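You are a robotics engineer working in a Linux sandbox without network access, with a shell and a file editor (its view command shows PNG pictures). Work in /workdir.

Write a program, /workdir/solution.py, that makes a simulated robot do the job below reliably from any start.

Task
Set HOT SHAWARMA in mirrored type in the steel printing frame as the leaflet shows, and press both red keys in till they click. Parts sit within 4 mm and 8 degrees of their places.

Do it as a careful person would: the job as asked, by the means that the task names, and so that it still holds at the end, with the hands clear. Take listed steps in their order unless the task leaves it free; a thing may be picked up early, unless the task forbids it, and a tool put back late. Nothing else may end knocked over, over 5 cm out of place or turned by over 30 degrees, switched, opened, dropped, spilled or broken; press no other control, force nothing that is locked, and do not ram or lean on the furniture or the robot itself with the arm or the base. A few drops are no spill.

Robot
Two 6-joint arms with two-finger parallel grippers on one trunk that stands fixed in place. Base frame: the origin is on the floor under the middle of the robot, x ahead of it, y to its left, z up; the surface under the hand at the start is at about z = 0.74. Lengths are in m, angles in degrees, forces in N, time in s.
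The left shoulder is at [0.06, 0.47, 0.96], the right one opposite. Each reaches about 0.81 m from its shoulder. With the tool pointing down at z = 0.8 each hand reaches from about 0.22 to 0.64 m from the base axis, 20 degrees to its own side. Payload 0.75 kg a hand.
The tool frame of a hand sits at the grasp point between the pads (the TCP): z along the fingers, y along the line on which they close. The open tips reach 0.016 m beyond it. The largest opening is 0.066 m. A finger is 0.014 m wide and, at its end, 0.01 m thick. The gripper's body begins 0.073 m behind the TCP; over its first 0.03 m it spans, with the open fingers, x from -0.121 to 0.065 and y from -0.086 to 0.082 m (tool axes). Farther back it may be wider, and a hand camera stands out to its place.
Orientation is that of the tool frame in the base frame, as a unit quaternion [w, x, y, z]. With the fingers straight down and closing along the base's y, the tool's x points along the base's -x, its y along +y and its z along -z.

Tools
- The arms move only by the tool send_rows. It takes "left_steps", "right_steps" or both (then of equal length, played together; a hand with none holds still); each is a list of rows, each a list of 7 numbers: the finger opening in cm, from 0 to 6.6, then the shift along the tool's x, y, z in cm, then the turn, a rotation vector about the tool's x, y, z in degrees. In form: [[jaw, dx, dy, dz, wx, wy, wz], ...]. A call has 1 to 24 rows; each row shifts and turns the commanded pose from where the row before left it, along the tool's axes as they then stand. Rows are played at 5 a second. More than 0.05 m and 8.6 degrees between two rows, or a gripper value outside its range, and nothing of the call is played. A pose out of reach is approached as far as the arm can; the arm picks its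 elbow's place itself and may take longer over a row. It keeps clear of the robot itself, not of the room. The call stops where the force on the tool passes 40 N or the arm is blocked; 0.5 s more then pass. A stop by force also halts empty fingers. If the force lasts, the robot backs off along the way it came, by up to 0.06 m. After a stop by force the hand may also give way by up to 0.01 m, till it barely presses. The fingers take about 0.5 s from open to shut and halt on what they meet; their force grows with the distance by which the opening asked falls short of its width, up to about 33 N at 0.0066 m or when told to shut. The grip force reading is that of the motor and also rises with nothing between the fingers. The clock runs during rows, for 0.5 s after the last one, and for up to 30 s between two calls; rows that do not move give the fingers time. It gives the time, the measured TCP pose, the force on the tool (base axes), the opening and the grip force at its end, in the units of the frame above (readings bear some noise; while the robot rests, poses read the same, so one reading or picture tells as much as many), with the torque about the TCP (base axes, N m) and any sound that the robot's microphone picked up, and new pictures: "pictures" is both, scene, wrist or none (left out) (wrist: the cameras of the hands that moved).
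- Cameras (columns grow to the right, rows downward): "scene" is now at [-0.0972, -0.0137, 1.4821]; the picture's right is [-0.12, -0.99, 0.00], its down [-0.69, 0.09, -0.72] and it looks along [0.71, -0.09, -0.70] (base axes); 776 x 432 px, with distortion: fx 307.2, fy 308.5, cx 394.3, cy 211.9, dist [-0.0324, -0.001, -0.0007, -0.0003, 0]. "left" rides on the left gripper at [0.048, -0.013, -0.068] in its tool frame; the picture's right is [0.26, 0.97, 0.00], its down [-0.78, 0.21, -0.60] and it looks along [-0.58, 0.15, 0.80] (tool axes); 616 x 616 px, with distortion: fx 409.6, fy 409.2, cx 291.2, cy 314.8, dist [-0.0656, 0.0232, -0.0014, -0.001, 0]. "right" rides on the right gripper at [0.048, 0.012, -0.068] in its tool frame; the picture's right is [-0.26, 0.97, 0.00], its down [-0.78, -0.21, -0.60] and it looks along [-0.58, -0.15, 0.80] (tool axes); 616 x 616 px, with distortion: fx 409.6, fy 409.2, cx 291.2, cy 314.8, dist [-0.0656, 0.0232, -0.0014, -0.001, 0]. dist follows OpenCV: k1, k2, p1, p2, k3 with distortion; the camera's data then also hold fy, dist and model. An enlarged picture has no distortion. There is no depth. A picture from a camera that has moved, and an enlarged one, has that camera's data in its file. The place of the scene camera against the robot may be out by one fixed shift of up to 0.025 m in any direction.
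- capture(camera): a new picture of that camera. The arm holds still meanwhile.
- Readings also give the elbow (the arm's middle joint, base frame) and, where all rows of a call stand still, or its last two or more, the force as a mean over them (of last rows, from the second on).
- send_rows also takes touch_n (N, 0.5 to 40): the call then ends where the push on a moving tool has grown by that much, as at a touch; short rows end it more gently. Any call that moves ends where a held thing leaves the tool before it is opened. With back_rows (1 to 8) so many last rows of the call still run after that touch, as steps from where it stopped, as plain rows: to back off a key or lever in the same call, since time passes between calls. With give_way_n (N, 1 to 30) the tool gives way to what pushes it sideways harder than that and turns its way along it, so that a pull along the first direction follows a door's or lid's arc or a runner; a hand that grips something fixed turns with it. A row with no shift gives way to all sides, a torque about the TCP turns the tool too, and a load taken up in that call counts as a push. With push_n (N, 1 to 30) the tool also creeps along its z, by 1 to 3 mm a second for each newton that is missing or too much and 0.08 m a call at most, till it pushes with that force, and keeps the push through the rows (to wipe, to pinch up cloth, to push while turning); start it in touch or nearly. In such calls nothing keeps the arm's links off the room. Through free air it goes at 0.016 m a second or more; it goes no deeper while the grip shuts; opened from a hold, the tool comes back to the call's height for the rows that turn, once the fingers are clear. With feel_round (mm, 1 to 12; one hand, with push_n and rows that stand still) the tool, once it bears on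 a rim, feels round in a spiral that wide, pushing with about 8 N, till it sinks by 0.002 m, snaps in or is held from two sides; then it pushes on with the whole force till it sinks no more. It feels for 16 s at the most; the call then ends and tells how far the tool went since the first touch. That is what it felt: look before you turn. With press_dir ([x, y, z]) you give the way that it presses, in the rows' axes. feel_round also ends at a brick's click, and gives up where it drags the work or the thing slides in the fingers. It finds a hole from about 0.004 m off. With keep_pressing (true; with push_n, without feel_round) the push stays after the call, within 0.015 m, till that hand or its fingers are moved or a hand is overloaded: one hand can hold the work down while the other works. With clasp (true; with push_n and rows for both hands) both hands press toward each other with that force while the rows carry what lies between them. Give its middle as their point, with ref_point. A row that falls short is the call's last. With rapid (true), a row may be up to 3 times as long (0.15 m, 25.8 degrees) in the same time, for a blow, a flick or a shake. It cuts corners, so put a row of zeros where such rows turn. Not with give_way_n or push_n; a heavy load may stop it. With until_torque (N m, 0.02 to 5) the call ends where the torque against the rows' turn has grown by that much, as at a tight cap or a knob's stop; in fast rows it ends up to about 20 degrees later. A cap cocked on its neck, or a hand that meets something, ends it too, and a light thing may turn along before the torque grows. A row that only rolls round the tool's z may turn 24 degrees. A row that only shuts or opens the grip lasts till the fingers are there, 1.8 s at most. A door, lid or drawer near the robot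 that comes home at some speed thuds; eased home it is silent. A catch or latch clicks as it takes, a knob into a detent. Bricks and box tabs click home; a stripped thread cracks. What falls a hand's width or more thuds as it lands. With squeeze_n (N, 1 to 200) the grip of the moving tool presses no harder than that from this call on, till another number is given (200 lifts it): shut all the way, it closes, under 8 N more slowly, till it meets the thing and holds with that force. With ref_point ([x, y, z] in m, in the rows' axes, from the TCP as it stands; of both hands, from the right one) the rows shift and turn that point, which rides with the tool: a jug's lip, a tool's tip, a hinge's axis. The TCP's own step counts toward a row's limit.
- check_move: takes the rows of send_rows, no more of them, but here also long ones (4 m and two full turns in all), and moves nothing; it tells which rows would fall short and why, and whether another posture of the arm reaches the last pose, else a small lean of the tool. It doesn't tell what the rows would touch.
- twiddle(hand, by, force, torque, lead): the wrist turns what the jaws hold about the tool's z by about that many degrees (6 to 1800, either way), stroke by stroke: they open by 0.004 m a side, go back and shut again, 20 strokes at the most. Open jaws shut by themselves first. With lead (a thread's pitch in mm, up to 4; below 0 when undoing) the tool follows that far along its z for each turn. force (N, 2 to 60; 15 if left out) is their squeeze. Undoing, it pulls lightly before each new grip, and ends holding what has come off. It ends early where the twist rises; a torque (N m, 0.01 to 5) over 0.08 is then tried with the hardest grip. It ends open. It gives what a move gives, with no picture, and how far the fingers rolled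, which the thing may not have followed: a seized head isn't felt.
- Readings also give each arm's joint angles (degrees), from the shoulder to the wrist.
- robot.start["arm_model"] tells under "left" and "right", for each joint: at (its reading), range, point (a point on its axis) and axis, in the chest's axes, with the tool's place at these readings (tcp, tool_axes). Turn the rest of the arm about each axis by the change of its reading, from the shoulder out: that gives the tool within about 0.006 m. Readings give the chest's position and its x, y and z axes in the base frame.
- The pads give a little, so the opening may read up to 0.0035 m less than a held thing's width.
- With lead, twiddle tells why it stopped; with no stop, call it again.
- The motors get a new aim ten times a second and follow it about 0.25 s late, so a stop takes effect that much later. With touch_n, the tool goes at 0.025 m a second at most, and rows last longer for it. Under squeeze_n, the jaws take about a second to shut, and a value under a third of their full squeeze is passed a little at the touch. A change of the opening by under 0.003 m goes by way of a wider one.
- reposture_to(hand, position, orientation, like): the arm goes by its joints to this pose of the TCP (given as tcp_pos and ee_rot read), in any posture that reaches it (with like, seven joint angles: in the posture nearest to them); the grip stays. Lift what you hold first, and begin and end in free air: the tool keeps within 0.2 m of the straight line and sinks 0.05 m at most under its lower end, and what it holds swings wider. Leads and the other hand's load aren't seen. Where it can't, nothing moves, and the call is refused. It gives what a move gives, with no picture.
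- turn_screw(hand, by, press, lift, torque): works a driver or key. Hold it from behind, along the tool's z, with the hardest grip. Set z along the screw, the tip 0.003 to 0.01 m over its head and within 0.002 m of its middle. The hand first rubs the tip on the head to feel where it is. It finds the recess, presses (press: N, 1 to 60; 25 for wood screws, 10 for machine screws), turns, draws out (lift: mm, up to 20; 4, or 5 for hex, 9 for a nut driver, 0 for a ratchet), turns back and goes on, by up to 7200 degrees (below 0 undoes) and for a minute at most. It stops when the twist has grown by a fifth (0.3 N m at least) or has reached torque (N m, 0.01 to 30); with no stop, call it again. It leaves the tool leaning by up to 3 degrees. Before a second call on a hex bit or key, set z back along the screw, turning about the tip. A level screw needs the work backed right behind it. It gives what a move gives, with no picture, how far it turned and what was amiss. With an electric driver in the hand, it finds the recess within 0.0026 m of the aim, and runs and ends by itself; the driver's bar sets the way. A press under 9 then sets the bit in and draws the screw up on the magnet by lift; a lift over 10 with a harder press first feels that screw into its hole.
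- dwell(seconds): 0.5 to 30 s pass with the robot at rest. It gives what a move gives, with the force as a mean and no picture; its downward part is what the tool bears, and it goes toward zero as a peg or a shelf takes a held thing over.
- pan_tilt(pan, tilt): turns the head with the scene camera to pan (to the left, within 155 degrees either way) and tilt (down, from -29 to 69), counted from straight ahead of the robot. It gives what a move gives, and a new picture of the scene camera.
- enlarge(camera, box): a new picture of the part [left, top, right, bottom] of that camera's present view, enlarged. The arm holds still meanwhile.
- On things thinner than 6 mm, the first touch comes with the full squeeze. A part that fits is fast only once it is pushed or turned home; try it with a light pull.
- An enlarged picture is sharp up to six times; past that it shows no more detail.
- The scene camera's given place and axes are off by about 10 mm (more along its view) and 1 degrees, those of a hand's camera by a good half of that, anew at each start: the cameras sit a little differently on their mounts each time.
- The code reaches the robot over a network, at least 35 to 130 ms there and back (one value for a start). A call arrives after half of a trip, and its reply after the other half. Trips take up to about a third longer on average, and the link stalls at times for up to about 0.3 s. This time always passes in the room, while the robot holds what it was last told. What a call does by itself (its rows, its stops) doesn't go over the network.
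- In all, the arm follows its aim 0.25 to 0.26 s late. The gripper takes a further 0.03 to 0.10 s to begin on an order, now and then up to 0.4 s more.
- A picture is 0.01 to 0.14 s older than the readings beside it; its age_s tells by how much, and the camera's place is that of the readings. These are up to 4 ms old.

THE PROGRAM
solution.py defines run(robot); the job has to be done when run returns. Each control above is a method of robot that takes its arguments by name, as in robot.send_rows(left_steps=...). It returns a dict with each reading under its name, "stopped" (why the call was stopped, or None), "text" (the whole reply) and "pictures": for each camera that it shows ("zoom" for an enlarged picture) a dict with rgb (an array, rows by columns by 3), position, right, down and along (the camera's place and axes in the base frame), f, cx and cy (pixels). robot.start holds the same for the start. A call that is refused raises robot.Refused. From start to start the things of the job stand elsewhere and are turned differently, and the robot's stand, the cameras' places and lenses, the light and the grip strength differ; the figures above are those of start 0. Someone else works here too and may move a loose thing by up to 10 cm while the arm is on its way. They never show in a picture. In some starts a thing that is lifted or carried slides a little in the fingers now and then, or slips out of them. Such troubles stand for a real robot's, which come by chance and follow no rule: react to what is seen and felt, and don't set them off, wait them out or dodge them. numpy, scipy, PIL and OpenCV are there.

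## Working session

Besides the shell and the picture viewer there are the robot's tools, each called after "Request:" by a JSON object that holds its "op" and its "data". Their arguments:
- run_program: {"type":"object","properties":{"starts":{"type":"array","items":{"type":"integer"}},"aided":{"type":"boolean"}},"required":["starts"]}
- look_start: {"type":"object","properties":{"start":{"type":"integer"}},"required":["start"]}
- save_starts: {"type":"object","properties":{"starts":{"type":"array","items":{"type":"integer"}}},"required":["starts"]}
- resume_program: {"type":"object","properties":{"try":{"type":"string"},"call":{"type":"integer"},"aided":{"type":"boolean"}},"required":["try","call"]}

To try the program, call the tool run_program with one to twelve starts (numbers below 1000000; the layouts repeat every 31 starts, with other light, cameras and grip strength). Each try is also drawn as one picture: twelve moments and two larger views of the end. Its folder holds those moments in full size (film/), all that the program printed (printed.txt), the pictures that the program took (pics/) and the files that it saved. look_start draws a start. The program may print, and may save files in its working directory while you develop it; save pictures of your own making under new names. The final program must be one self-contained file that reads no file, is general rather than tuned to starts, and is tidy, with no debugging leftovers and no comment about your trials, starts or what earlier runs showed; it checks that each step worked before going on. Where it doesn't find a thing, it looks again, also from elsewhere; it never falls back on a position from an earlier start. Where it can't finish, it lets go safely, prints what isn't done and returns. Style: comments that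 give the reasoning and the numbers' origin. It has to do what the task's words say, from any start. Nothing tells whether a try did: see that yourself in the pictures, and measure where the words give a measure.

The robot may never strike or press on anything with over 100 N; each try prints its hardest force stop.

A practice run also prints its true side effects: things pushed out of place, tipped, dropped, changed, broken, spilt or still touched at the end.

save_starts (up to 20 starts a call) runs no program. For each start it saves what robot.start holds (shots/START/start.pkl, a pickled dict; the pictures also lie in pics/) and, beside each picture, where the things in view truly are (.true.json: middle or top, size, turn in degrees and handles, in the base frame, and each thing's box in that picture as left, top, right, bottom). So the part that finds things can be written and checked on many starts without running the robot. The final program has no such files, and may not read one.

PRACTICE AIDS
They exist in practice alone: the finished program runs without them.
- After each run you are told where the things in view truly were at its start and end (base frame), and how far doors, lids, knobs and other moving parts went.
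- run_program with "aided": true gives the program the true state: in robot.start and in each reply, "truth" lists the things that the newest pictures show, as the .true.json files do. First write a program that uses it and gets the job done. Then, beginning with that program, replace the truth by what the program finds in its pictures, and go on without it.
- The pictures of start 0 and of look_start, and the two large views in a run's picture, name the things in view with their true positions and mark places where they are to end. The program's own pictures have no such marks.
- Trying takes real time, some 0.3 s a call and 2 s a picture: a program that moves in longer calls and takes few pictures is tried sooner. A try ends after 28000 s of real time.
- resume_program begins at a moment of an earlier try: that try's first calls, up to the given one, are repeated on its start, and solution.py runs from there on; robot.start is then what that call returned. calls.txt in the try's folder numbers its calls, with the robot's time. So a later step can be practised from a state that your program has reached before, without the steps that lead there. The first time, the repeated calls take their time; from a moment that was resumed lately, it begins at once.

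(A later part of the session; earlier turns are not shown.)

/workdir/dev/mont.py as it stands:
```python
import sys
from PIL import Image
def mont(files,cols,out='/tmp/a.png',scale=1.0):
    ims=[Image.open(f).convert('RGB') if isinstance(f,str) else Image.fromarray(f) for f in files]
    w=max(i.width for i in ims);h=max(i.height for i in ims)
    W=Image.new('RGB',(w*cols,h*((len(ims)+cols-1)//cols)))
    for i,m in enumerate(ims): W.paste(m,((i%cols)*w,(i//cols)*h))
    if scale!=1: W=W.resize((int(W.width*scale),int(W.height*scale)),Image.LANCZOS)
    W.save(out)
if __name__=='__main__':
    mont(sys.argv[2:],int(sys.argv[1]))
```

```bash
cd /workdir; cat src/i_job*
```

```text
# ----------------------------------------------------------------------------
# The job
# ----------------------------------------------------------------------------

def flat(T):
    return on_table(T[0, 3], T[1, 3], yaw_of(T))


def covering(view, things):
    """The pixels that the fingers and these things hide."""
    hidden = view.hidden.copy()
    for thing in things:
        seen = apply(inv(view.T) @ thing.T, corners(thing.name, 1 * MM))
        if seen[:, 2].min() > 0.01:
            view.cover(hidden, seen)
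    return hidden


class Job:
    def __init__(self, robot):
        self.robot = robot
        self.arms = [Arm(robot, side) for side in ("right", "left")]
        self.places, self.things, self.frame, self.space = leaflet(), [], None, Space()
        self.busy = None    # the arm that is out over the table
        self.held = None    # its grasp, while it holds a part

    # ---- knowing what is where

    def set_parts(self, frame=None):
        frame = self.frame.T if frame is None else frame
        return [Thing(place.name, frame @ place.part) for place in self.places if place.part is not None]

    def everything(self):
        return [self.frame, *self.things, *self.set_parts()] if self.frame else []

    def relief(self, without=None):
        return Relief(self.space, [thing for thing in self.everything() if thing is not without])

    def is_loose(self, thing):
        """Tells a part on the table from one in the frame, or from its picture on the leaflet."""
        return not (self.space.footprint(thing, 0) & (self.space.tall | self.space.footprint(self.frame, -3 * MM))).any()

    def survey(self):
        """Looks over the table with the scene camera: once whole, then enlarged in four parts."""
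        self.clear()
        slack = spread([0, 0, 3], [0.5, 0.5, 0])
        views = [self.head.look(*FIELD)]
        self.space.note_leaflets(views[0])
        self.frame = find_frame(views[0], *FIELD)
        self.frame_pose(self.head.look(self.frame.at[:2] - 0.13, self.frame.at[:2] + 0.13))
        found = find_plain(views[0], "bar", *FIELD, slack)
        (x0, y0), (x1, y1) = FIELD
        for xs, ys in itertools.product(((x0, 0.46), (0.40, x1)), ((y0, 0.03), (-0.07, y1))):
            views.append(self.head.look(*zip(xs, ys)))
            found += find_type(views[-1], *FIELD, slack) + find_plain(views[-1], "key", *FIELD, slack)
        before, self.things = self.things, [Thing(t.name, flat(t.T), t.score) for t in without_doubles(found) if self.is_loose(t)]
        for old, new in itertools.product(before, self.things):
            if overlap(old, new):
                new.failed = old.failed
        for view in views:
            self.space.carve(view, self.everything())
        log("survey", self.frame.at / MM, "".join(sorted(t.name[0] for t in self.things)))
        return views

    def calibrate(self, views):
        """Each hand looks at the blocks in postures as unlike each other as those of the work."""
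        for view in views:
            view.sightings = sight(view, self.things, 4 * MM)
        adjust(views)
        relief = self.relief()
        for arm in self.arms:
            shoulder, side = arm.chain.shoulder, np.sign(arm.chain.shoulder[1])
            blocks = np.array([t.at for t in self.things if t.name in TYPE])
            blocks = blocks[np.argsort(np.linalg.norm(blocks - shoulder, axis=1))[:11]]
            middle, far, own, across = blocks.mean(0), *(blocks[np.argmax(blocks[:, :2] @ d)] for d in ((1, 0), (0, side), (0, -side)))
            for at, twist, tilt in ((middle, 0, 0), (middle, 70, 15), (far, -30, 25), (own, -110, 0), (own, 20, 0),
                                    (middle, 130, 0), (across, 20, 30), (middle, -140, 5)):
                bearing = np.arctan2(*(at - shoulder)[1::-1])
                out, heading = np.array([np.cos(bearing), np.sin(bearing), 0]), bearing + twist * DEG * side
                T = hand_pose((at[0] - 0.03 * np.cos(heading), at[1] - 0.03 * np.sin(heading), TABLE + 0.11),
                              heading, np.cross(out, UP) * tilt * DEG)
                for _ in range(30):
                    if strain(arm, T) > 2 or relief.leeway(apply(T, hand_points(WIDEST)[1])) < 0.035:
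                        T = shift(*-0.01 * out) @ T
                self.travel(arm, T)
                add_hand_view(views, arm.look(), self.things)
        # What was measured with the scene camera's errors still unknown is measured again.
        self.clear()
        self.space = Space()
        self.survey()
        for view in views:
            self.space.carve(view, self.everything())

    # ---- moving about

    def travel(self, arm, goal):
        if self.busy is not arm:
            self.clear()
        self.busy = arm
        arm.go(*route(arm, goal, self.relief(), [self.held.load()] if self.held else []))

    def clear(self):
        """Takes the working hand up and out to its own side, where it hides nothing."""
        arm = self.busy
        if arm:
            arm.go(shift(z=max(0, TABLE + 0.14 - arm.tool[2, 3])) @ arm.tool)
            arm.opening = 0 if self.held else WIDEST
            self.travel(arm, hand_pose((0.3, 0.52 * np.sign(arm.chain.shoulder[1]), 1.02), 0))
            self.busy = None

    def settle(self, arm, goal, within):
        """Repeats a move in free air till the fingertips are near enough, and tells if they are."""
        for _ in range(3):
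            if np.linalg.norm(arm.miss(goal)) > within:
                arm.go(goal)
        return np.linalg.norm(arm.miss(goal)) < 2 * within

    # ---- handling

    def pick(self, thing, grasp):
        arm = grasp.arm
        arm.opening = grasp.opening
        thing.failed.append(grasp.kind)
        self.travel(arm, shift(z=0.025) @ thing.T @ grasp.tool @ shift(z=-0.015))
        view = arm.look()
        T, fit = fit_near(view, model(thing.name), around(thing.T, 4 * MM), spread([3, 3, 0], [0, 0, 3]))
        log("pick", view, thing.name, T, fit, thing.T)
        if not fit.good(0.55):
            raise Trouble(f"the {thing.name} is not where it was")
        thing.T, goal = flat(T), T @ grasp.tool
        arm.go(shift(z=0.02) @ goal, pace=0.015)
        self.settle(arm, shift(z=0.02) @ goal, 2.5 * MM)
        arm.go(goal, pace=0.008)
        if not self.settle(arm, goal, 1.5 * MM):
            log("miss", arm.miss(goal) / MM, arm.force, arm.q / DEG)
            raise Trouble(f"the fingers do not get down beside the {thing.name}")
        arm.grip(0)
        log("grip", (arm.width - grasp.width) / MM) if grasp.roll or abs(arm.width - grasp.width + 1 * MM) > 1 * MM else 0
        # The pads give by about 1 mm; a rolled hand holds the part by two opposite edges.
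        if not -3.5 * MM < arm.width - grasp.width < 1.5 * MM + 15 * MM * abs(grasp.roll):
            raise Trouble(f"the fingers did not close squarely on the {thing.name}")
        self.things.remove(thing)
        self.held = grasp
        arm.go(shift(z=0.035) @ arm.tool, pace=0.015)

    def look_holding(self):
        """A picture, and how the part sits in the fingers: the pads fix it sideways, but it may slide or swing."""
        grasp, arm = self.held, self.held.arm
        view, carry = arm.look(), adjoint(grasp.tool)
        doubt = carry @ spread([2.5, 0.5, 2.5], [1 + abs(grasp.roll) / DEG / 2, 3, 1]) @ carry.T
        fits = []
        for slid, swung in itertools.product((0, 2, -2, 4, -4, 6, -6, 9), (0, 5, -5)):
            # Slides along the line of sight hardly show, so the guesses lie across it.
            moved = shift(0.85 * slid * MM, 0, 0.5 * slid * MM) @ shift(*TIP) @ spin(y=swung * DEG) @ shift(*-TIP)
            fits.append(fit_part(view, grasp.name, inv(arm.mount()) @ moved @ inv(grasp.tool), doubt, 8))
            if fits[-1].good(0.8):
                break
        fit = max(fits, key=lambda fit: fit.share)
        log("held", view, grasp.name, view.T @ fit.T, fit, view.T @ inv(arm.mount()) @ inv(grasp.tool))
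        if fit.good():
            grasp.tool = inv(arm.mount() @ fit.T)
        view.hidden = covering(view, [Thing(grasp.name, view.T @ inv(grasp.tool @ arm.mount()))])
        return view

    def release(self):
        arm = self.held.arm
        arm.go(arm.tool)
        arm.grip(self.held.width + 7 * MM)
        self.held = None
        arm.go(shift(z=0.03) @ arm.tool, pace=0.01)

    def set_down(self, T):
        grasp, arm = self.held, self.held.arm
        self.travel(arm, shift(z=0.035) @ T @ grasp.tool)
        self.look_holding()
        arm.go(shift(z=8 * MM) @ T @ grasp.tool, pace=0.015)
        arm.go(shift(z=-1 * MM) @ T @ grasp.tool, pace=0.004, touching=True)
        if arm.miss(T @ grasp.tool)[2] > 5 * MM:
            raise Trouble(f"the {grasp.name} does not get down to the table")
        self.things.append(Thing(grasp.name, flat(arm.tool @ inv(grasp.tool))))
        self.release()

    def frame_pose(self, view):
        edges = functools.partial(forme_edges, [(place.name, place.part) for place in self.places if place.part is not None])
        T = fit_near(view, edges, around(self.frame.T, 4 * MM), spread([2.5, 2.5, 0], [0, 0, 1]), 0.55)[0]
        T, fit = fit_near(view, edges, [T], spread([1, 1, 0], [0, 0, 0.3]))
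        log("frame", view, edges, T, fit, self.frame.T)
        if not fit.good(0.35):
            raise Trouble("the frame is not where it was")
        self.frame.T = flat(T)
        return T

    def work_in(self, entry, frame):
        """Goes through the steps of an entry, and tells whether the part is in its slot."""
        arm, origin = entry.grasp.arm, np.zeros(5)
        free, *steps = entry.steps()
        arm.go(entry.tool(frame, *free), pace=0.008)
        self.settle(arm, entry.tool(frame, *free), 1.8 * MM)
        trace = [entry.where(frame)]
        for step in steps:
            feels, aim = np.array(step[:2]) == 3, origin + step
            # Friction holds the soft arm back: where it falls short it gets one more push.
            for _ in range(2):
                log("", arm.go(entry.tool(frame, *aim), pace=0.003, touching=True))
                at = entry.where(frame)
                trace.append(at)
                short = np.r_[feels & (at[:2] < -1.2), at[2] > max(step[2] + 2, 8)]
                if not short.any():
                    break
                aim[:3] += short * (3, 3, -3)
            origin[:2] += feels * at[:2]
            if at[2] > max(step[2] + 3, 9):
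                break
        log("steps", *trace)
        if at[2] > 9:
            # Off the walls first, or it would drag its neighbour up.
            arm.go(shift(z=1 * MM) @ entry.tool(frame, *(at - (1, 1, 0)), *step[3:]), shift(z=0.02) @ arm.tool, pace=0.005)
        return at[2] <= 9

    def insert(self, entry):
        place, arm = entry.place, self.held.arm
        for _ in range(5):
            self.travel(arm, shift(z=13 * MM) @ entry.tool(self.frame.T, *entry.steps()[0]))
            frame = self.frame_pose(self.look_holding())
            if entry.last_height() > 8:
                raise Trouble(f"the {place.name} has slid too far in the fingers")
            if self.work_in(entry, frame):
                break
        else:
            raise Trouble(f"the {place.name} does not go into its place")
        place.part = shift(place.T[0, 3] + entry.end * entry.where(frame)[0] * MM, *place.T[1:3, 3]) @ entry.facing
        self.release()
        if place.name != "key":
            view = arm.look()
            if not self.sits(place, view, self.frame_pose(view)):
                raise Trouble(f"the {place.name} does not sit right")

    def sits(self, place, view, frame):
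        """Whether the picture shows the part down in its place; notes where along the line it is."""
        starts = [frame @ shift(x * MM) @ place.part for x in (0, -2, 2, -5)]
        T, fit = fit_near(view, model(place.name, face=True), starts, spread([2, 0.5, 1.5], 1.5))
        off = twist_of(inv(place.part) @ inv(frame) @ T)
        log("placed", view, model(place.name, True), T, fit, frame @ shift(*place.T[:3, 3]) @ pose(place.part[:3, :3]))
        if fit.good(0.5) and place.name != "bar":
            place.part = place.part @ shift(off[0])
        return fit.good(0.5) and abs(off[2]) < 2.5 * MM

    def press(self, place):
        """Presses a key with the closed fingertips, on its half away from the type, which is 3 mm higher."""
        top = shift(place.T[0, 3] - 3.5 * MM, place.T[1, 3], BED + SIZE["key"][2])
        relief, options = self.relief(), []
        for arm, quarter, tilt in itertools.product(self.arms, range(4), range(0, 21, 5)):
            hand = top @ spin(z=quarter * np.pi / 2) @ hand_pose((0, 0, 0), 0, (0, -tilt * DEG, 0)) @ shift(*-TIP)
            cost = (tilt / 10) ** 2 + 0.3 * (arm is not self.busy) + 0.5 * (quarter % 2 == 0) + 3 * place.failed.count((arm, quarter))
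            options.append((cost + strain(arm, self.frame.T @ hand) + crowding(relief, self.frame.T @ hand), arm, quarter, hand))
        _, arm, quarter, hand = min(options, key=lambda o: o[0])
        place.failed.append((arm, quarter))
        arm.opening = 25 * MM
        self.travel(arm, shift(z=0.04) @ self.frame.T @ hand)
        T, clicks = self.frame_pose(arm.look()) @ hand, arm.clicks
        arm.opening = 3 * MM
        arm.go(shift(z=7 * MM) @ T, pace=0.008)
        self.settle(arm, shift(z=7 * MM) @ T, 1.2 * MM)
        # The arm yields by about 1 mm for each newton, so the last push is some 25 N.
        for depth in (-1, 2, 5, 9, 14, 20, 26):
            reply = arm.go(shift(z=-depth * MM) @ T, pace=0.003, touching=True)
            log("press", arm.side, quarter, depth, arm.miss(T) / MM, arm.force, reply)
            if arm.clicks > clicks or arm.force[2] > 30:
                break
        arm.go(shift(z=0.03) @ T, pace=0.01)
        place.locked = arm.clicks > clicks
        if not place.locked:
            raise Trouble("a key does not click")

    # ---- deciding

    def advance(self, place):
        """One move towards filling a place: straight into it, or to a spot where the part can be gripped better."""
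        things = [thing for thing in self.things if thing.name == place.name]
        if not things:
            raise Trouble(f"no {place.name} is to be seen")
        relief, options = self.relief(), []
        entries = {g: best_entry(g, place, self.frame.T, relief) for g in Grasp.all(self.arms, place.name)}
        for thing in things:
            options += [(cost + entries[g][0] + 0.3 * (g.arm is not self.busy), thing, g, entries[g][1])
                        for g, cost in picks(entries, thing, self.relief(thing)).items()]
        for thing in things if min([o[0] for o in options], default=np.inf) > 9 else ():
            relief = self.relief(thing)
            firsts = picks(Grasp.all(self.arms, place.name, any_way=True), thing, relief)
            cost, grasp, T = best_rest(firsts, {g: more + g.cost for g, (more, _) in entries.items()}, thing.at, relief)
            options.append((cost + 8, thing, grasp, T))
        cost, thing, grasp, goal = min(options, key=lambda o: o[0])
        if cost == np.inf:
            raise Trouble(f"no hand can take the {place.name}")
        log("plan", place.name, cost, grasp.kind[:4], grasp.tilt / DEG, grasp.roll / DEG, goal.cost if isinstance(goal, Entry) else goal[:2, 3] / MM)
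        self.pick(thing, grasp)
        if isinstance(goal, Entry):
            self.insert(goal)
        else:
            self.set_down(goal)

    def recover(self):
        """After a trouble: hands clear and a fresh look; a part that is still held is set down."""
        arm = self.busy
        if self.held and arm.width < self.held.width - 4 * MM:
            self.held = None
        if arm and not self.held:
            arm.grip(min(max(arm.width + 7 * MM, arm.opening), WIDEST))
            arm.go(shift(z=0.03) @ arm.tool)
            log("after trouble", arm.look())
        self.survey()
        if self.held:
            self.set_down(best_rest({self.held: 0}, {self.held: 0}, self.frame.at, self.relief())[2])

    def inspect(self):
        """Looks the whole forme over with the scene camera."""
        self.clear()
        view = self.head.look(self.frame.at[:2] - 0.11, self.frame.at[:2] + 0.11)
        frame = self.frame_pose(view)
        return [place for place in self.places if place.name in TYPE and place.part is not None and not self.sits(place, view, frame)]

    def next_step(self):
        """Does what comes next, and tells whether there was anything."""
        empty = [place for place in self.places if place.part is None]
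        open_keys = [place for place in self.places if place.name == "key" and not place.locked]
        if empty:
            self.advance(empty[0])
        elif open_keys:
            if len(open_keys) == 2:
                log("amiss", [place.name for place in self.inspect()])
            self.press(open_keys[0])
        return bool(empty or open_keys)

    def work(self):
        troubled, patience = False, 0
        while patience < 8:
            done = sum((place.part is not None) + place.locked for place in self.places)
            try:
                if troubled:
                    self.recover()
                troubled = False
                if not self.next_step():
                    return True
            except Trouble as trouble:
                log("TROUBLE", str(trouble), self.busy and self.busy.tool[:3, 3] / MM)
                troubled = True
            patience = (patience + 1) * (done == sum((place.part is not None) + place.locked for place in self.places))

    def prepare(self):
        for self.busy in self.arms:
            self.clear()
        self.head = Head(self.robot)
        self.calibrate(self.survey())
```

```bash
cd /workdir; for s in 11 14 10; do echo "=== $s"; wc -l runs/018_start$s/log.txt; grep -nE "TROUBLE|JUDGE|amiss|^miss|^grip|^plan|^survey" runs/018_start$s/log.txt | cut -c1-170 | head -60; done
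```

```text
=== 11
118 runs/018_start11/log.txt
2:survey [301.5 -56.6 740. ] AAAEHHMNORSTWbkkss
4:survey [288.6 -41.4 740. ] AAAEHHMNORSTWbkkss
6:plan bar 0.3 ('right', 0, 0, False) 0.0 0.0 0.0
13:plan spit 0.1 ('right', 0, 0, False) 0.0 0.0 0.0
30:TROUBLE the spit does not go into its place [306.9 -95.  800.4]
32:survey [288.2 -41.  740. ] AAAEHHMNORSTWkks
34:plan spit 0.0 ('right', 0, 0, False) 0.0 0.0 0.0
41:plan H 3.7 ('right', 0, 0, False) 20.0 0.0 2.0
48:plan O 4.6 ('left', 2, 0, False) 20.0 0.0 2.0
55:plan T 2.0 ('right', 0, 0, False) -5.0 0.0 0.1
62:plan spit 0.3 ('left', 0, 0, False) 0.0 0.0 0.0
69:plan S 0.5 ('right', 0, 0, False) 5.0 0.0 0.1
76:plan H 18.9 ('right', 0, 0, False) 30.0 -20.0 [ 470. -150.]
78:grip 0.9
80:TROUBLE the H does not get down to the table [ 466.  -147.6  774.3]
82:survey [288.7 -41.1 740. ] AAAEMNRWkk
84:TROUBLE the H does not get down to the table [371.1 -13.7 774.2]
86:survey [288.3 -41.1 740. ] AAAEMNRWkk
88:TROUBLE the H does not get down to the table [370.1 -15.4 775.3]
90:survey [289.6 -41.1 740. ] AAAEMNRWkk
92:TROUBLE the H does not get down to the table [371.8 -15.4 775.3]
94:survey [288.4 -41.1 740. ] AAAEMNRWkk
96:TROUBLE the H does not get down to the table [372.4 -14.3 775.4]
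98:survey [288.4 -41.1 740. ] AAAEMNRWkk
100:TROUBLE the H does not get down to the table [371.7 -15.9 775.3]
102:survey [288.5 -41.1 740. ] AAAEMNRWkk
104:TROUBLE the H does not get down to the table [372.6 -13.5 775.3]
106:survey [288.3 -41.1 740. ] AAAEMNRWkk
107:TROUBLE stopped in row 1 (right hand): the held thing left the tool; the commanded pose is now the measured one [ 299.3 -519.3 1020.7]
116:amiss []
118:JUDGE ['H [-39.8  47.2  -0. ] 0', 'A [-158.6  117.6   -6. ] 51', 'W [ 23.9 116.8  -6. ] -113', 'A [-111.6  117.6   -6. ] 51', 'R [164.7  44.1  -6. ] -124', 'M [-199.1
=== 14
78 runs/018_start14/log.txt
2:survey [310.3  19.2 740. ] AAAEHHMNORSTWbkkss
4:survey [303.  21. 740.] AAAEHHMNORSTWbkkss
6:plan bar 0.3 ('right', 0, 0, False) 0.0 0.0 0.0
13:plan spit 1.2 ('left', 2, 0, False) 5.0 0.0 0.1
17:TROUBLE the frame is not where it was [323.1 -39.4 805.1]
19:survey [303.  21. 740.] AAAEHHMNORSTWkks
21:plan spit 0.4 ('left', 2, 0, False) 5.0 0.0 0.1
25:TROUBLE the frame is not where it was [323.3 -40.  805. ]
27:survey [303.   20.9 740. ] AAAEHHMNORSTWkks
29:plan spit 0.4 ('left', 2, 0, False) 5.0 0.0 0.1
33:TROUBLE the frame is not where it was [321.5 -40.3 806.1]
35:survey [303.  21. 740.] AAAEHHMNORSTWkks
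37:plan spit 0.4 ('left', 2, 0, False) 5.0 0.0 0.1
41:TROUBLE the frame is not where it was [323.5 -39.2 805.2]
43:survey [303.1  21.  740. ] AAAEHHMNORSTWkks
45:plan spit 0.4 ('left', 2, 0, False) 5.0 0.0 0.1
49:TROUBLE the frame is not where it was [323.  -40.4 804.2]
51:survey [303.1  21.  740. ] AAAEHHMNORSTWkks
53:plan spit 0.4 ('left', 2, 0, False) 5.0 0.0 0.1
57:TROUBLE the frame is not where it was [321.6 -40.  805.3]
59:survey [303.  21. 740.] AAAEHHMNORSTWkks
61:plan spit 0.4 ('left', 2, 0, False) 5.0 0.0 0.1
65:TROUBLE the frame is not where it was [325.  -40.5 804. ]
67:survey [302.9  20.9 740. ] AAAEHHMNORSTWkks
69:plan spit 0.4 ('left', 2, 0, False) 5.0 0.0 0.1
73:TROUBLE the frame is not where it was [323.1 -41.4 805.6]
76:amiss []
78:JUDGE ['spit [  98.5 -170.2   -6. ] 10', 'H [99.  87.8 -6. ] -90', 'O [114.9 160.8  -6. ] -7', 'T [-133.6   29.4   -6. ] 144', 'spit [  8.5 170.2  -6. ] -170', 'S [-12
=== 10
182 runs/018_start10/log.txt
2:survey [349.1  13.7 740. ] AAAEHHMNORSTWbkkss
4:survey [340.5  12.9 740. ] AAAEHHMNORSTWbkkss
6:plan bar 0.5 ('right', 0, 0, False) 5.0 0.0 0.1
13:plan spit 1.9 ('left', 0, 0, False) -10.0 0.0 0.5
30:TROUBLE the spit does not go into its place [357.7 -43.1 809.4]
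32:survey [340.9  13.1 740. ] AAAEHHMNORSTWkks
34:plan spit 1.5 ('left', 0, 0, False) -10.0 0.0 0.5
51:TROUBLE the spit does not go into its place [355.5 -41.2 804.8]
53:survey [341.3  13.1 740. ] AAAEHHMNORSTWkks
55:plan spit 1.5 ('left', 0, 0, False) -10.0 0.0 0.5
72:TROUBLE the spit does not go into its place [358.4 -41.5 808. ]
74:survey [340.9  12.9 740. ] AAAEHHMNORSTWkks
76:plan spit 1.5 ('left', 0, 0, False) -10.0 0.0 0.5
93:TROUBLE the spit does not go into its place [355.  -40.  804.3]
95:survey [341.   12.8 740. ] AAAEHHMNORSTWkks
97:plan spit 1.5 ('left', 0, 0, False) -10.0 0.0 0.5
114:TROUBLE the spit does not go into its place [357.  -41.9 805.1]
116:survey [341.1  12.8 740. ] AAAEHHMNORSTWkks
118:plan spit 1.5 ('left', 0, 0, False) -10.0 0.0 0.5
135:TROUBLE the spit does not go into its place [359.2 -43.6 807.9]
137:survey [341.3  12.7 740. ] AAAEHHMNORSTWkks
139:plan spit 1.6 ('left', 0, 0, False) -10.0 0.0 0.5
156:TROUBLE the spit does not go into its place [356.2 -42.4 806.3]
158:survey [341.1  12.5 740. ] AAAEHHMNORSTWkks
160:plan spit 1.6 ('left', 0, 0, False) -10.0 0.0 0.5
177:TROUBLE the spit does not go into its place [358.7 -42.8 807.2]
180:amiss []
182:JUDGE ['bar [53.3  2.4  8. ] -2', 'spit [ 144.1 -100.    -6. ] 49', 'H [201.   50.7  -6. ] -5', 'O [-246.9  137.8   -6. ] 24', 'T [101.6 192.3  -6. ] -58', 'spit [-37
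```

```bash
cd /workdir; sed -n 5,32p runs/018_start11/log.txt | cut -c1-260; echo; sed -n 76,85p runs/018_start11/log.txt | cut -c1-260; echo ==14;  sed -n 5,26p runs/018_start14/log.txt | cut -c1-260; echo ==10; sed -n 5,22p runs/018_start10/log.txt | cut -c1-260
```

```text
saved cal call 55
plan bar 0.3 ('right', 0, 0, False) 0.0 0.0 0.0
pick #3 bar 0.80/61 [ 0.9  0.4 -0.8 -0.   0.1  0.1]
held #4 bar 0.98/47 [-0.7 -0.3  0.7 -0.1  0.3 -0.2]
frame #4 f 0.84/131 [-0.8  0.5 -0.8  0.3  0.  -0.1]
steps [-4.7 -4.  19. ] [-1.4 -4.1 15.9] [ 2.4 -4.1 15.9] [ 2.4 -4.8 12.6] [ 5.7 -0.7 12.8] [ 5.  -0.2 10.9] [ 4.9 -0.7  9.9] [5.4 0.2 7.3]
frame #5 f 0.88/153 [-0.5  0.  -0.2 -0.  -0.1 -0.1]
placed #5 bar 0.83/63 [ 5.6 -1.1  2.4  1.  -0.3 -0.9]
plan spit 0.1 ('right', 0, 0, False) 0.0 0.0 0.0
pick #6 spit 0.75/375 [-0.7 -0.4  0.3 -0.1 -0.  -0.1]
held #7 spit 0.84/305 [-0.4 -0.   2.6  0.5 -0.6 -0.2]
frame #7 f 0.85/149 [ 0.9  0.  -0.1  0.2  0.   0.1]
steps [-2.9 -4.5 18.5] [-4.5 -3.9 12.7] [-3.5  0.2 12.8] [-3.9  1.2 11.6] [-3.9  1.2 11.4]
held #8 spit 0.84/305 [-0.   0.   0.   0.1  0.  -0. ]
frame #8 f 0.84/155 [-0.3  0.1 -0.4  0.2 -0.  -0. ]
steps [-5.1 -4.4 18.8] [-4.8 -4.1 13. ] [-5.  -4.1 12.9] [-4.  -0.6 13.4] [-4.  -0.4 13.3] [-4.3 -0.4 11.9] [-4.3 -0.4 11.8]
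held #9 spit 0.84/306 [ 0.  0. -0. -0.  0. -0.]
frame #9 f 0.84/153 [ 0.  -0.1 -0.1  0.2  0.   0. ]
steps [-3.2 -3.6 19.4] [-2.  -3.3 12.7] [-2.1 -3.1 13.2] [-2.3 -3.  13. ] [-2.4 -3.  11.5] [-2.6 -3.  11.3]
held #10 spit 0.84/305 [-0.  0.  0.  0.  0.  0.]
frame #10 f 0.87/142 [ 0.2  0.2 -0.3  0.2  0.1  0. ]
steps [-3.6 -3.  19.6] [-3.6 -3.  12.8] [-3.5 -1.9 13.1] [-3.6 -1.8 12.9] [-3.7 -2.2 11.9] [-3.8 -2.2 11.8]
held #11 spit 0.84/305 [-0. -0. -0. -0. -0. -0.]
frame #11 f 0.81/142 [ 0.1 -0.4 -0.3  0.2 -0.   0. ]
steps [-3.3 -4.7 19.7] [-3.2 -3.1 12.5] [-2.9 -2.6 12.8] [-1.9 -0.  12.7] [-2.2  0.8 11.6] [-2.3  0.8 11.5]
TROUBLE the spit does not go into its place [306.9 -95.  800.4]
frame #12 f 0.48/311 [ 0.9 -3.8 -0.8 -0.   0.2 -0.9]
survey [288.2 -41.  740. ] AAAEHHMNORSTWkks

plan H 18.9 ('right', 0, 0, False) 30.0 -20.0 [ 470. -150.]
pick #32 H 0.81/196 [-0.4 -1.  -0.  -0.1  0.1 -0.2]
grip 0.9
held #33 H 0.27/172 [ 0.3 -2.7 -4.5 -1.9 -3.1  0.6]
TROUBLE the H does not get down to the table [ 466.  -147.6  774.3]
frame #34 f 0.46/413 [ 1.  -3.3 -0.8 -0.   0.  -1. ]
survey [288.7 -41.1 740. ] AAAEMNRWkk
held #35 H 0.29/171 [-0.8 -2.7 -4.3 -2.1 -5.   1.1]
TROUBLE the H does not get down to the table [371.1 -13.7 774.2]
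frame #36 f 0.47/413 [ 1.  -3.7 -0.6 -0.  -0.  -0.9]
==14
saved cal call 55
plan bar 0.3 ('right', 0, 0, False) 0.0 0.0 0.0
pick #3 bar 0.99/82 [ 3.4 -2.1 -0.8 -0.2 -0.   0.1]
held #4 bar 1.00/59 [-0.8 -0.5  0.2 -0.4 -0.4 -0. ]
frame #4 f 0.71/92 [-0.3  0.3  0.  -0.2  0.2  0.1]
steps [-3.8 -2.6 20.1] [-3.6 -3.2 13.7] [ 2.3 -4.6 13.3] [ 2.4 -5.3 10.8] [ 1.1 -0.8 11.4] [ 0.9 -1.1  8.9] [ 1.3 -0.8  1.8]
frame #5 f 0.83/146 [-0.5  0.4 -0.5  0.1  0.1 -0.1]
placed #5 bar 1.00/79 [-0.4 -0.2 -0.3  0.5 -0.8  0.1]
plan spit 1.2 ('left', 2, 0, False) 5.0 0.0 0.1
pick #6 spit 0.84/341 [ 1.   0.8  0.6 -0.  -0.1  0.1]
held #7 spit 0.78/309 [ 0.6 -0.   2.9  0.3 -0.4  0.3]
frame #7 f 1.00/13 [ 0.1  0.   0.  -0.  -0.1  0.2]
TROUBLE the frame is not where it was [323.1 -39.4 805.1]
frame #8 f 0.52/317 [-0.8 -4.  -0.1 -0.   0.1  0.1]
survey [303.  21. 740.] AAAEHHMNORSTWkks
held #9 spit 0.73/310 [-0.6 -0.  -2.3 -0.   2.1 -0.2]
plan spit 0.4 ('left', 2, 0, False) 5.0 0.0 0.1
pick #10 spit 0.77/341 [ 0.2  0.2  1.1 -0.1  0.   0.3]
held #11 spit 0.87/309 [ 0.1 -0.1  0.1  0.   1.6  0. ]
frame #11 f 1.00/13 [ 0.   0.8 -0.6 -0.1 -0.   0.4]
TROUBLE the frame is not where it was [323.3 -40.  805. ]
frame #12 f 0.51/317 [-0.8 -4.1  0.  -0.   0.   0.1]
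==10
saved cal call 55
plan bar 0.5 ('right', 0, 0, False) 5.0 0.0 0.1
pick #3 bar 1.00/80 [ 0.9 -0.4 -0.9 -0.1 -0.   0. ]
held #4 bar 0.91/46 [-0.3 -0.1  2.1  0.   0.3 -0.1]
frame #4 f 0.86/79 [ 0.4  1.3 -0.  -0.4  0.   0.3]
steps [-4.7 -3.9 18.7] [-5.8 -3.7 13.2] [-5.2 -5.5 11.9] [-5.  -6.  10.4] [-4.8 -5.  13.2] [-4.4 -5.8 12.9] [-6.7  0.3 12.3] [-4.8  1.1 12. ] [-4.9  0.4 10.3] [-4.5  0.3  6.7]
frame #5 f 0.83/148 [-0.2  0.1 -0.2 -0.2 -0.  -0.1]
placed #5 bar 0.99/79 [-5.1 -1.1  1.7  0.8  1.2  0.3]
plan spit 1.9 ('left', 0, 0, False) -10.0 0.0 0.5
pick #6 spit 0.93/341 [ 0.6  0.5  0.5  0.  -0.2  0.2]
held #7 spit 0.80/313 [-0.2  0.1 -0.  -0.1 -0.4 -0. ]
frame #7 f 0.81/230 [-1.6 -0.7 -0.5 -0.1  0.1 -0. ]
steps [-4.6 -2.9 18.8] [-1.7 -5.8 17.5] [-1.8 -5.8 17.4]
held #8 spit 0.83/312 [-0.1  0.1  0.   0.1  0.3 -0. ]
frame #8 f 0.78/217 [ 0.5  0.1 -0.5 -0.1 -0.   0.1]
steps [-4.8 -3.  19.1] [-1.5 -4.1 17.5] [-1.2 -4.3 17.3]
held #9 spit 0.78/312 [-0.   0.  -0.   0.1  0.1  0.1]
frame #9 f 0.81/230 [-0.2 -0.2 -0.8 -0.1  0.1 -0.1]
```

```bash
cd /workdir; python3 dev/mont.py 3 runs/018_start11/v032.jpg runs/018_start11/v033.jpg runs/018_start11/v035.jpg runs/018_start14/v007.jpg runs/018_start10/v005.jpg runs/018_start10/v008.jpg; for s in 5 6 13 2 1; do echo "=== $s"; grep -nE "TROUBLE|JUDGE|amiss|^miss|^grip|^plan" runs/018_start$s/log.txt | cut -c1-150 | head -60; done
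```

```text
=== 5
6:plan bar 1.8 ('right', 0, 0, False) 10.0 0.0 0.5
16:plan spit 0.5 ('left', 2, 0, False) 0.0 0.0 0.0
18:TROUBLE the spit is not where it was [297.6 234.2 807.1]
22:plan spit 9.7 ('left', 3, 0, False) 20.0 0.0 [330. 210.]
25:plan spit 0.0 ('left', 2, 0, False) 0.0 0.0 0.0
32:plan H 0.4 ('left', 2, 0, False) 5.0 0.0 0.1
39:plan O 0.0 ('left', 0, 0, False) 0.0 0.0 0.0
46:plan T 0.0 ('left', 0, 0, False) 0.0 0.0 0.0
53:plan spit 14.6 ('right', 2, 0, False) 35.0 0.0 6.2
60:plan S 0.0 ('right', 0, 0, False) 0.0 0.0 0.0
67:plan H 8.6 ('right', 1, 0, False) 5.0 0.0 [ 330. -130.]
70:plan H 0.0 ('right', 0, 0, False) 0.0 0.0 0.0
77:plan A 0.2 ('right', 2, 0, False) 5.0 0.0 0.1
84:plan W 1.8 ('right', 0, 0, False) -5.0 0.0 0.1
91:plan A 8.2 ('left', 1, 0, False) 0.0 0.0 [470. 290.]
94:plan A 0.0 ('left', 0, 0, False) 0.0 0.0 0.0
101:plan R 8.4 ('right', 2, 0, False) 10.0 0.0 3.5
108:plan M 0.3 ('left', 0, 0, False) 0.0 0.0 0.0
115:plan A 9.0 ('left', 2, 0, False) 25.0 0.0 3.2
122:plan key 0.3 ('left', 2, 0, False) 5.0 0.0 0.1
124:miss [ 1.6 -2.3  3.3] [ 1.6 -1.4 -1.2] [ 42.   55.3  56.9   5.7  64.2 -58. ]
125:TROUBLE the fingers do not get down beside the key [473.8  77.7 769.9]
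129:plan key 0.6 ('left', 0, 0, False) 0.0 0.0 0.0
146:TROUBLE the key does not go into its place [350.6 140.4 803.2]
150:plan key 0.0 ('left', 0, 0, False) 0.0 0.0 0.0
167:TROUBLE the key does not go into its place [349.9 140.1 800.8]
171:plan key 0.0 ('left', 0, 0, False) 0.0 0.0 0.0
188:TROUBLE the key does not go into its place [347.5 138.2 807.3]
192:plan key 0.0 ('left', 0, 0, False) 0.0 0.0 0.0
209:TROUBLE the key does not go into its place [348.1 137.2 807.1]
213:plan key 0.0 ('left', 0, 0, False) 0.0 0.0 0.0
227:plan key 3.6 ('left', 2, 0, False) 20.0 0.0 2.0
246:amiss ['A']
253:TROUBLE stopped in row 8 (left hand): the force on the tool passed its limit at 42 N (the readings are from after the stop); the commanded pose is
271:amiss ['A']
278:TROUBLE a key does not click [346.5 144.4 812.7]
296:amiss ['A']
303:TROUBLE a key does not click [350.1 140.6 812.2]
321:amiss ['A']
329:TROUBLE stopped in row 6 (left hand): the force on the tool passed its limit at 44 N (the readings are from after the stop); the commanded pose is
339:TROUBLE a key does not click [299.5 144.4 812.9]
349:TROUBLE a key does not click [302.8 141.3 813.3]
370:amiss ['A']
372:JUDGE ['A [-0.8 -0.4 -2. ] 5', 'R [-2.3  0.2  0. ] 0', 'key [-2.6 -1.   0. ] 1', 'key [-2.6 46.2  0. ] 1']
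=== 6
6:plan bar 0.3 ('right', 0, 0, False) 0.0 0.0 0.0
13:plan spit 7.9 ('left', 2, 0, False) 25.0 0.0 3.2
20:plan H 3.4 ('left', 0, 0, False) 15.0 0.0 1.1
37:TROUBLE the H does not go into its place [316.4 -95.7 804.8]
41:plan H 0.6 ('right', 2, 0, False) -5.0 0.0 0.1
48:plan O 2.7 ('left', 0, 0, False) 15.0 0.0 1.1
55:plan T 0.3 ('right', 2, 0, False) 0.0 0.0 0.0
62:plan spit 0.5 ('left', 0, 0, False) 0.0 0.0 0.0
69:plan S 9.6 ('left', 2, 0, False) 30.0 0.0 4.6
76:plan H 16.5 ('right', 2, 0, False) 30.0 10.0 [ 510. -150.]
78:miss [ 2.6 -0.4  2.8] [ 1.   1.  -0.1] [ 39.5  63.9  45.  -20.7  45.   62. ]
79:TROUBLE the fingers do not get down beside the H [610.4 -81.8 772.2]
83:plan H 16.7 ('right', 3, 0, False) 25.0 -20.0 [ 510. -150.]
85:grip -1.5
87:plan H 0.0 ('right', 0, 0, False) 0.0 0.0 0.0
94:plan A 0.0 ('right', 2, 0, False) 0.0 0.0 0.0
101:plan W 11.3 ('right', 0, 0, False) 25.0 0.0 3.2
108:plan A 2.1 ('left', 0, 0, False) 10.0 0.0 0.5
115:plan R 2.2 ('right', 0, 0, False) 5.0 0.0 0.1
117:TROUBLE the R is not where it was [ 580.  -258.7  810.1]
121:plan R 10.7 ('right', 0, 0, False) 25.0 0.0 3.2
134:plan M 10.0 ('left', 1, 0, False) 20.0 0.0 [470. 190.]
137:plan M 0.0 ('left', 0, 0, False) 0.0 0.0 0.0
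144:plan A 3.3 ('left', 2, 0, False) 0.0 0.0 0.0
151:plan key 0.0 ('left', 0, 0, False) 0.0 0.0 0.0
168:TROUBLE the key does not go into its place [316.5   3.6 806.7]
172:plan key 0.0 ('left', 0, 0, False) 0.0 0.0 0.0
189:TROUBLE the key does not go into its place [317.7   3.3 806.5]
193:plan key 0.0 ('left', 0, 0, False) 0.0 0.0 0.0
210:TROUBLE the key does not go into its place [317.4   6.  805.7]
214:plan key 0.0 ('left', 0, 0, False) 0.0 0.0 0.0
231:TROUBLE the key does not go into its place [315.3   4.5 806.5]
235:plan key 0.0 ('left', 0, 0, False) 0.0 0.0 0.0
252:TROUBLE the key does not go into its place [316.8   5.2 806.2]
256:plan key 0.0 ('left', 0, 0, False) 0.0 0.0 0.0
273:TROUBLE the key does not go into its place [318.2   3.3 807.9]
277:plan key 0.0 ('left', 0, 0, False) 0.0 0.0 0.0
294:TROUBLE the key does not go into its place [317.2   2.2 804.9]
298:plan key 0.0 ('left', 2, 0, False) 0.0 0.0 0.0
315:TROUBLE the key does not go into its place [317.6   3.1 805.7]
331:amiss []
333:JUDGE ['spit [-2.7 -0.6  0. ] 1', 'key [-510.2  -27.6  245. ] -90', 'key [-510.2   19.6  245. ] -90']
=== 13
6:plan bar 1.3 ('right', 2, 0, False) 0.0 0.0 0.0
13:plan spit 4.0 ('right', 2, 0, False) -15.0 0.0 1.1
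20:plan H 1.0 ('right', 0, 0, False) 0.0 0.0 0.0
27:plan O 0.8 ('right', 2, 0, False) -10.0 0.0 0.5
34:plan T 0.0 ('right', 2, 0, False) 0.0 0.0 0.0
41:plan spit 11.1 ('left', 2, 0, False) 15.0 0.0 [370. -30.]
44:plan spit 0.3 ('right', 2, 0, False) 0.0 0.0 0.0
51:plan S 0.0 ('right', 0, 0, False) 0.0 0.0 0.0
58:plan H 1.3 ('right', 0, 0, False) 5.0 0.0 0.1
65:plan A 0.0 ('right', 2, 0, False) 0.0 0.0 0.0
72:plan W 17.6 ('left', 1, 0, False) 30.0 20.0 [430. -70.]
74:TROUBLE the W is not where it was [563.7  31.5 806.4]
78:plan W 18.3 ('left', 1, 0, False) 35.0 10.0 [430. -50.]
80:grip -0.5
82:plan W 0.5 ('right', 2, 0, False) 5.0 0.0 0.1
89:plan A 3.0 ('right', 2, 0, False) 10.0 0.0 0.5
96:plan R 0.0 ('right', 2, 0, False) 0.0 0.0 0.0
103:plan M 0.0 ('right', 2, 0, False) 0.0 0.0 0.0
110:plan A 9.7 ('right', 3, 0, False) 15.0 0.0 [ 490. -130.]
113:plan A 0.0 ('right', 2, 0, False) 0.0 0.0 0.0
120:plan key 0.0 ('right', 0, 0, False) 0.0 0.0 0.0
125:plan key 18.4 ('right', 2, 0, False) 30.0 20.0 [ 510. -150.]
127:grip 0.5
129:plan key 0.0 ('right', 2, 0, False) 0.0 0.0 0.0
148:amiss []
156:TROUBLE a key does not click [297.2 -59.4 810.5]
174:amiss []
182:TROUBLE a key does not click [291.7 -56.6 816.3]
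200:amiss []
211:TROUBLE a key does not click [244.2 -55.8 811.4]
222:TROUBLE stopped in row 10 (left hand): the force on the tool passed its limit at 40 N (the readings are from after the stop); the commanded pose i
244:amiss []
246:JUDGE ['key [ -1.7 -47.3   0. ] 0']
=== 2
6:plan bar 0.3 ('right', 0, 0, False) 0.0 0.0 0.0
13:plan spit 0.0 ('right', 2, 0, False) 0.0 0.0 0.0
20:plan H 0.0 ('right', 0, 0, False) 0.0 0.0 0.0
27:plan O 0.1 ('right', 0, 0, False) 0.0 0.0 0.0
34:plan T 15.4 ('right', 1, 0, False) 30.0 10.0 [450. -70.]
36:grip -0.8
38:plan T 0.1 ('right', 2, 0, False) 0.0 0.0 0.0
45:plan spit 10.6 ('right', 1, 0, False) 25.0 0.0 [ 530. -230.]
48:plan spit 0.0 ('right', 2, 0, False) 0.0 0.0 0.0
55:plan S 0.0 ('right', 0, 0, False) 0.0 0.0 0.0
62:plan H 2.9 ('right', 0, 0, False) 5.0 0.0 0.1
69:plan A 0.5 ('right', 2, 0, False) -5.0 0.0 0.1
76:plan W 3.5 ('right', 2, 0, False) -15.0 0.0 1.1
83:plan A 2.3 ('right', 0, 0, False) -10.0 0.0 0.5
90:plan R 10.2 ('left', 0, 0, False) 15.0 0.0 [390. -30.]
93:plan R 0.3 ('right', 2, 0, False) 0.0 0.0 0.0
100:plan M 1.1 ('right', 2, 0, False) -5.0 0.0 0.1
102:miss [0.9 3.3 4.2] [-3.  -4.7  1.1] [  60.5   60.5   46.1   -6.4   69.7 -101.5]
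103:TROUBLE the fingers do not get down beside the M [365.3  26.7 771.4]
107:plan M 1.9 ('right', 0, 0, False) 5.0 0.0 0.1
114:plan A 10.0 ('left', 3, 0, False) 20.0 0.0 [390. -30.]
117:plan A 0.3 ('right', 2, 0, False) 0.0 0.0 0.0
124:plan key 0.0 ('right', 0, 0, False) 0.0 0.0 0.0
129:plan key 5.4 ('left', 2, 0, False) 15.0 0.0 1.1
146:TROUBLE the key does not go into its place [ 269.4 -109.5  806.9]
150:plan key 1.3 ('right', 0, 0, False) 0.0 0.0 0.0
169:amiss ['H']
180:TROUBLE stopped in row 8 (right hand): the force on the tool passed its limit at 40 N (the readings are from after the stop); the commanded pose i
202:amiss []
204:JUDGE ['key [ -2.1 -47.2   0. ] 1', 'key [-2.1  0.   0. ] 1']
=== 1
6:plan bar 0.3 ('right', 0, 0, False) 0.0 0.0 0.0
13:plan spit 4.4 ('left', 2, 0, False) 20.0 0.0 2.0
20:plan H 0.5 ('right', 0, 0, False) 5.0 0.0 0.1
27:plan O 18.8 ('right', 3, -1, False) 40.0 0.0 [ 470. -150.]
29:miss [1.1 2.2 2.7] [ 0.  -0.5  0. ] [ 43.5  64.4  48.  -18.4  30.8  28.1]
30:TROUBLE the fingers do not get down beside the O [593.  -10.9 770.7]
34:plan O 18.9 ('right', 3, 0, False) 40.0 0.0 [ 450. -150.]
37:plan O 0.0 ('right', 0, 0, False) 0.0 0.0 0.0
44:plan T 0.1 ('right', 2, 0, False) 0.0 0.0 0.0
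51:plan spit 0.5 ('left', 0, 0, False) 5.0 0.0 0.1
58:plan S 4.8 ('left', 0, 0, False) 20.0 0.0 2.0
65:plan H 7.8 ('left', 2, 0, False) 25.0 0.0 3.2
72:plan A 2.0 ('left', 0, 0, False) 15.0 0.0 1.1
79:plan W 0.5 ('right', 2, 0, False) 5.0 0.0 0.1
86:plan A 2.2 ('right', 2, 0, False) 15.0 0.0 1.1
93:plan R 12.0 ('left', 2, 0, False) 30.0 0.0 [550. 190.]
96:plan R 0.2 ('left', 0, 0, False) 0.0 0.0 0.0
103:plan M 3.2 ('left', 0, 0, False) 15.0 0.0 1.1
110:plan A 9.5 ('left', 1, 0, False) 15.0 0.0 [550. 190.]
113:plan A 0.2 ('left', 0, 0, False) 0.0 0.0 0.0
120:plan key 0.2 ('left', 2, 0, False) 5.0 0.0 0.1
137:TROUBLE the key does not go into its place [357.6  53.  808.8]
141:plan key 0.2 ('left', 2, 0, False) 5.0 0.0 0.1
146:plan key 5.5 ('right', 0, 0, False) 15.0 0.0 2.4
165:amiss []
174:TROUBLE a key does not click [359.2  55.3 848.3]
192:amiss []
200:TROUBLE a key does not click [348.7  59.4 813.1]
218:amiss []
226:TROUBLE a key does not click [356.5  53.  812.4]
244:amiss []
255:TROUBLE a key does not click [312.   57.5 813.7]
265:TROUBLE a key does not click [305.   54.6 812.1]
275:TROUBLE a key does not click [308.4  49.7 809.4]
287:TROUBLE a key does not click [310.5  55.8 812.2]
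308:amiss []
310:JUDGE ['key [-1.8 47.  -0. ] 2']
```

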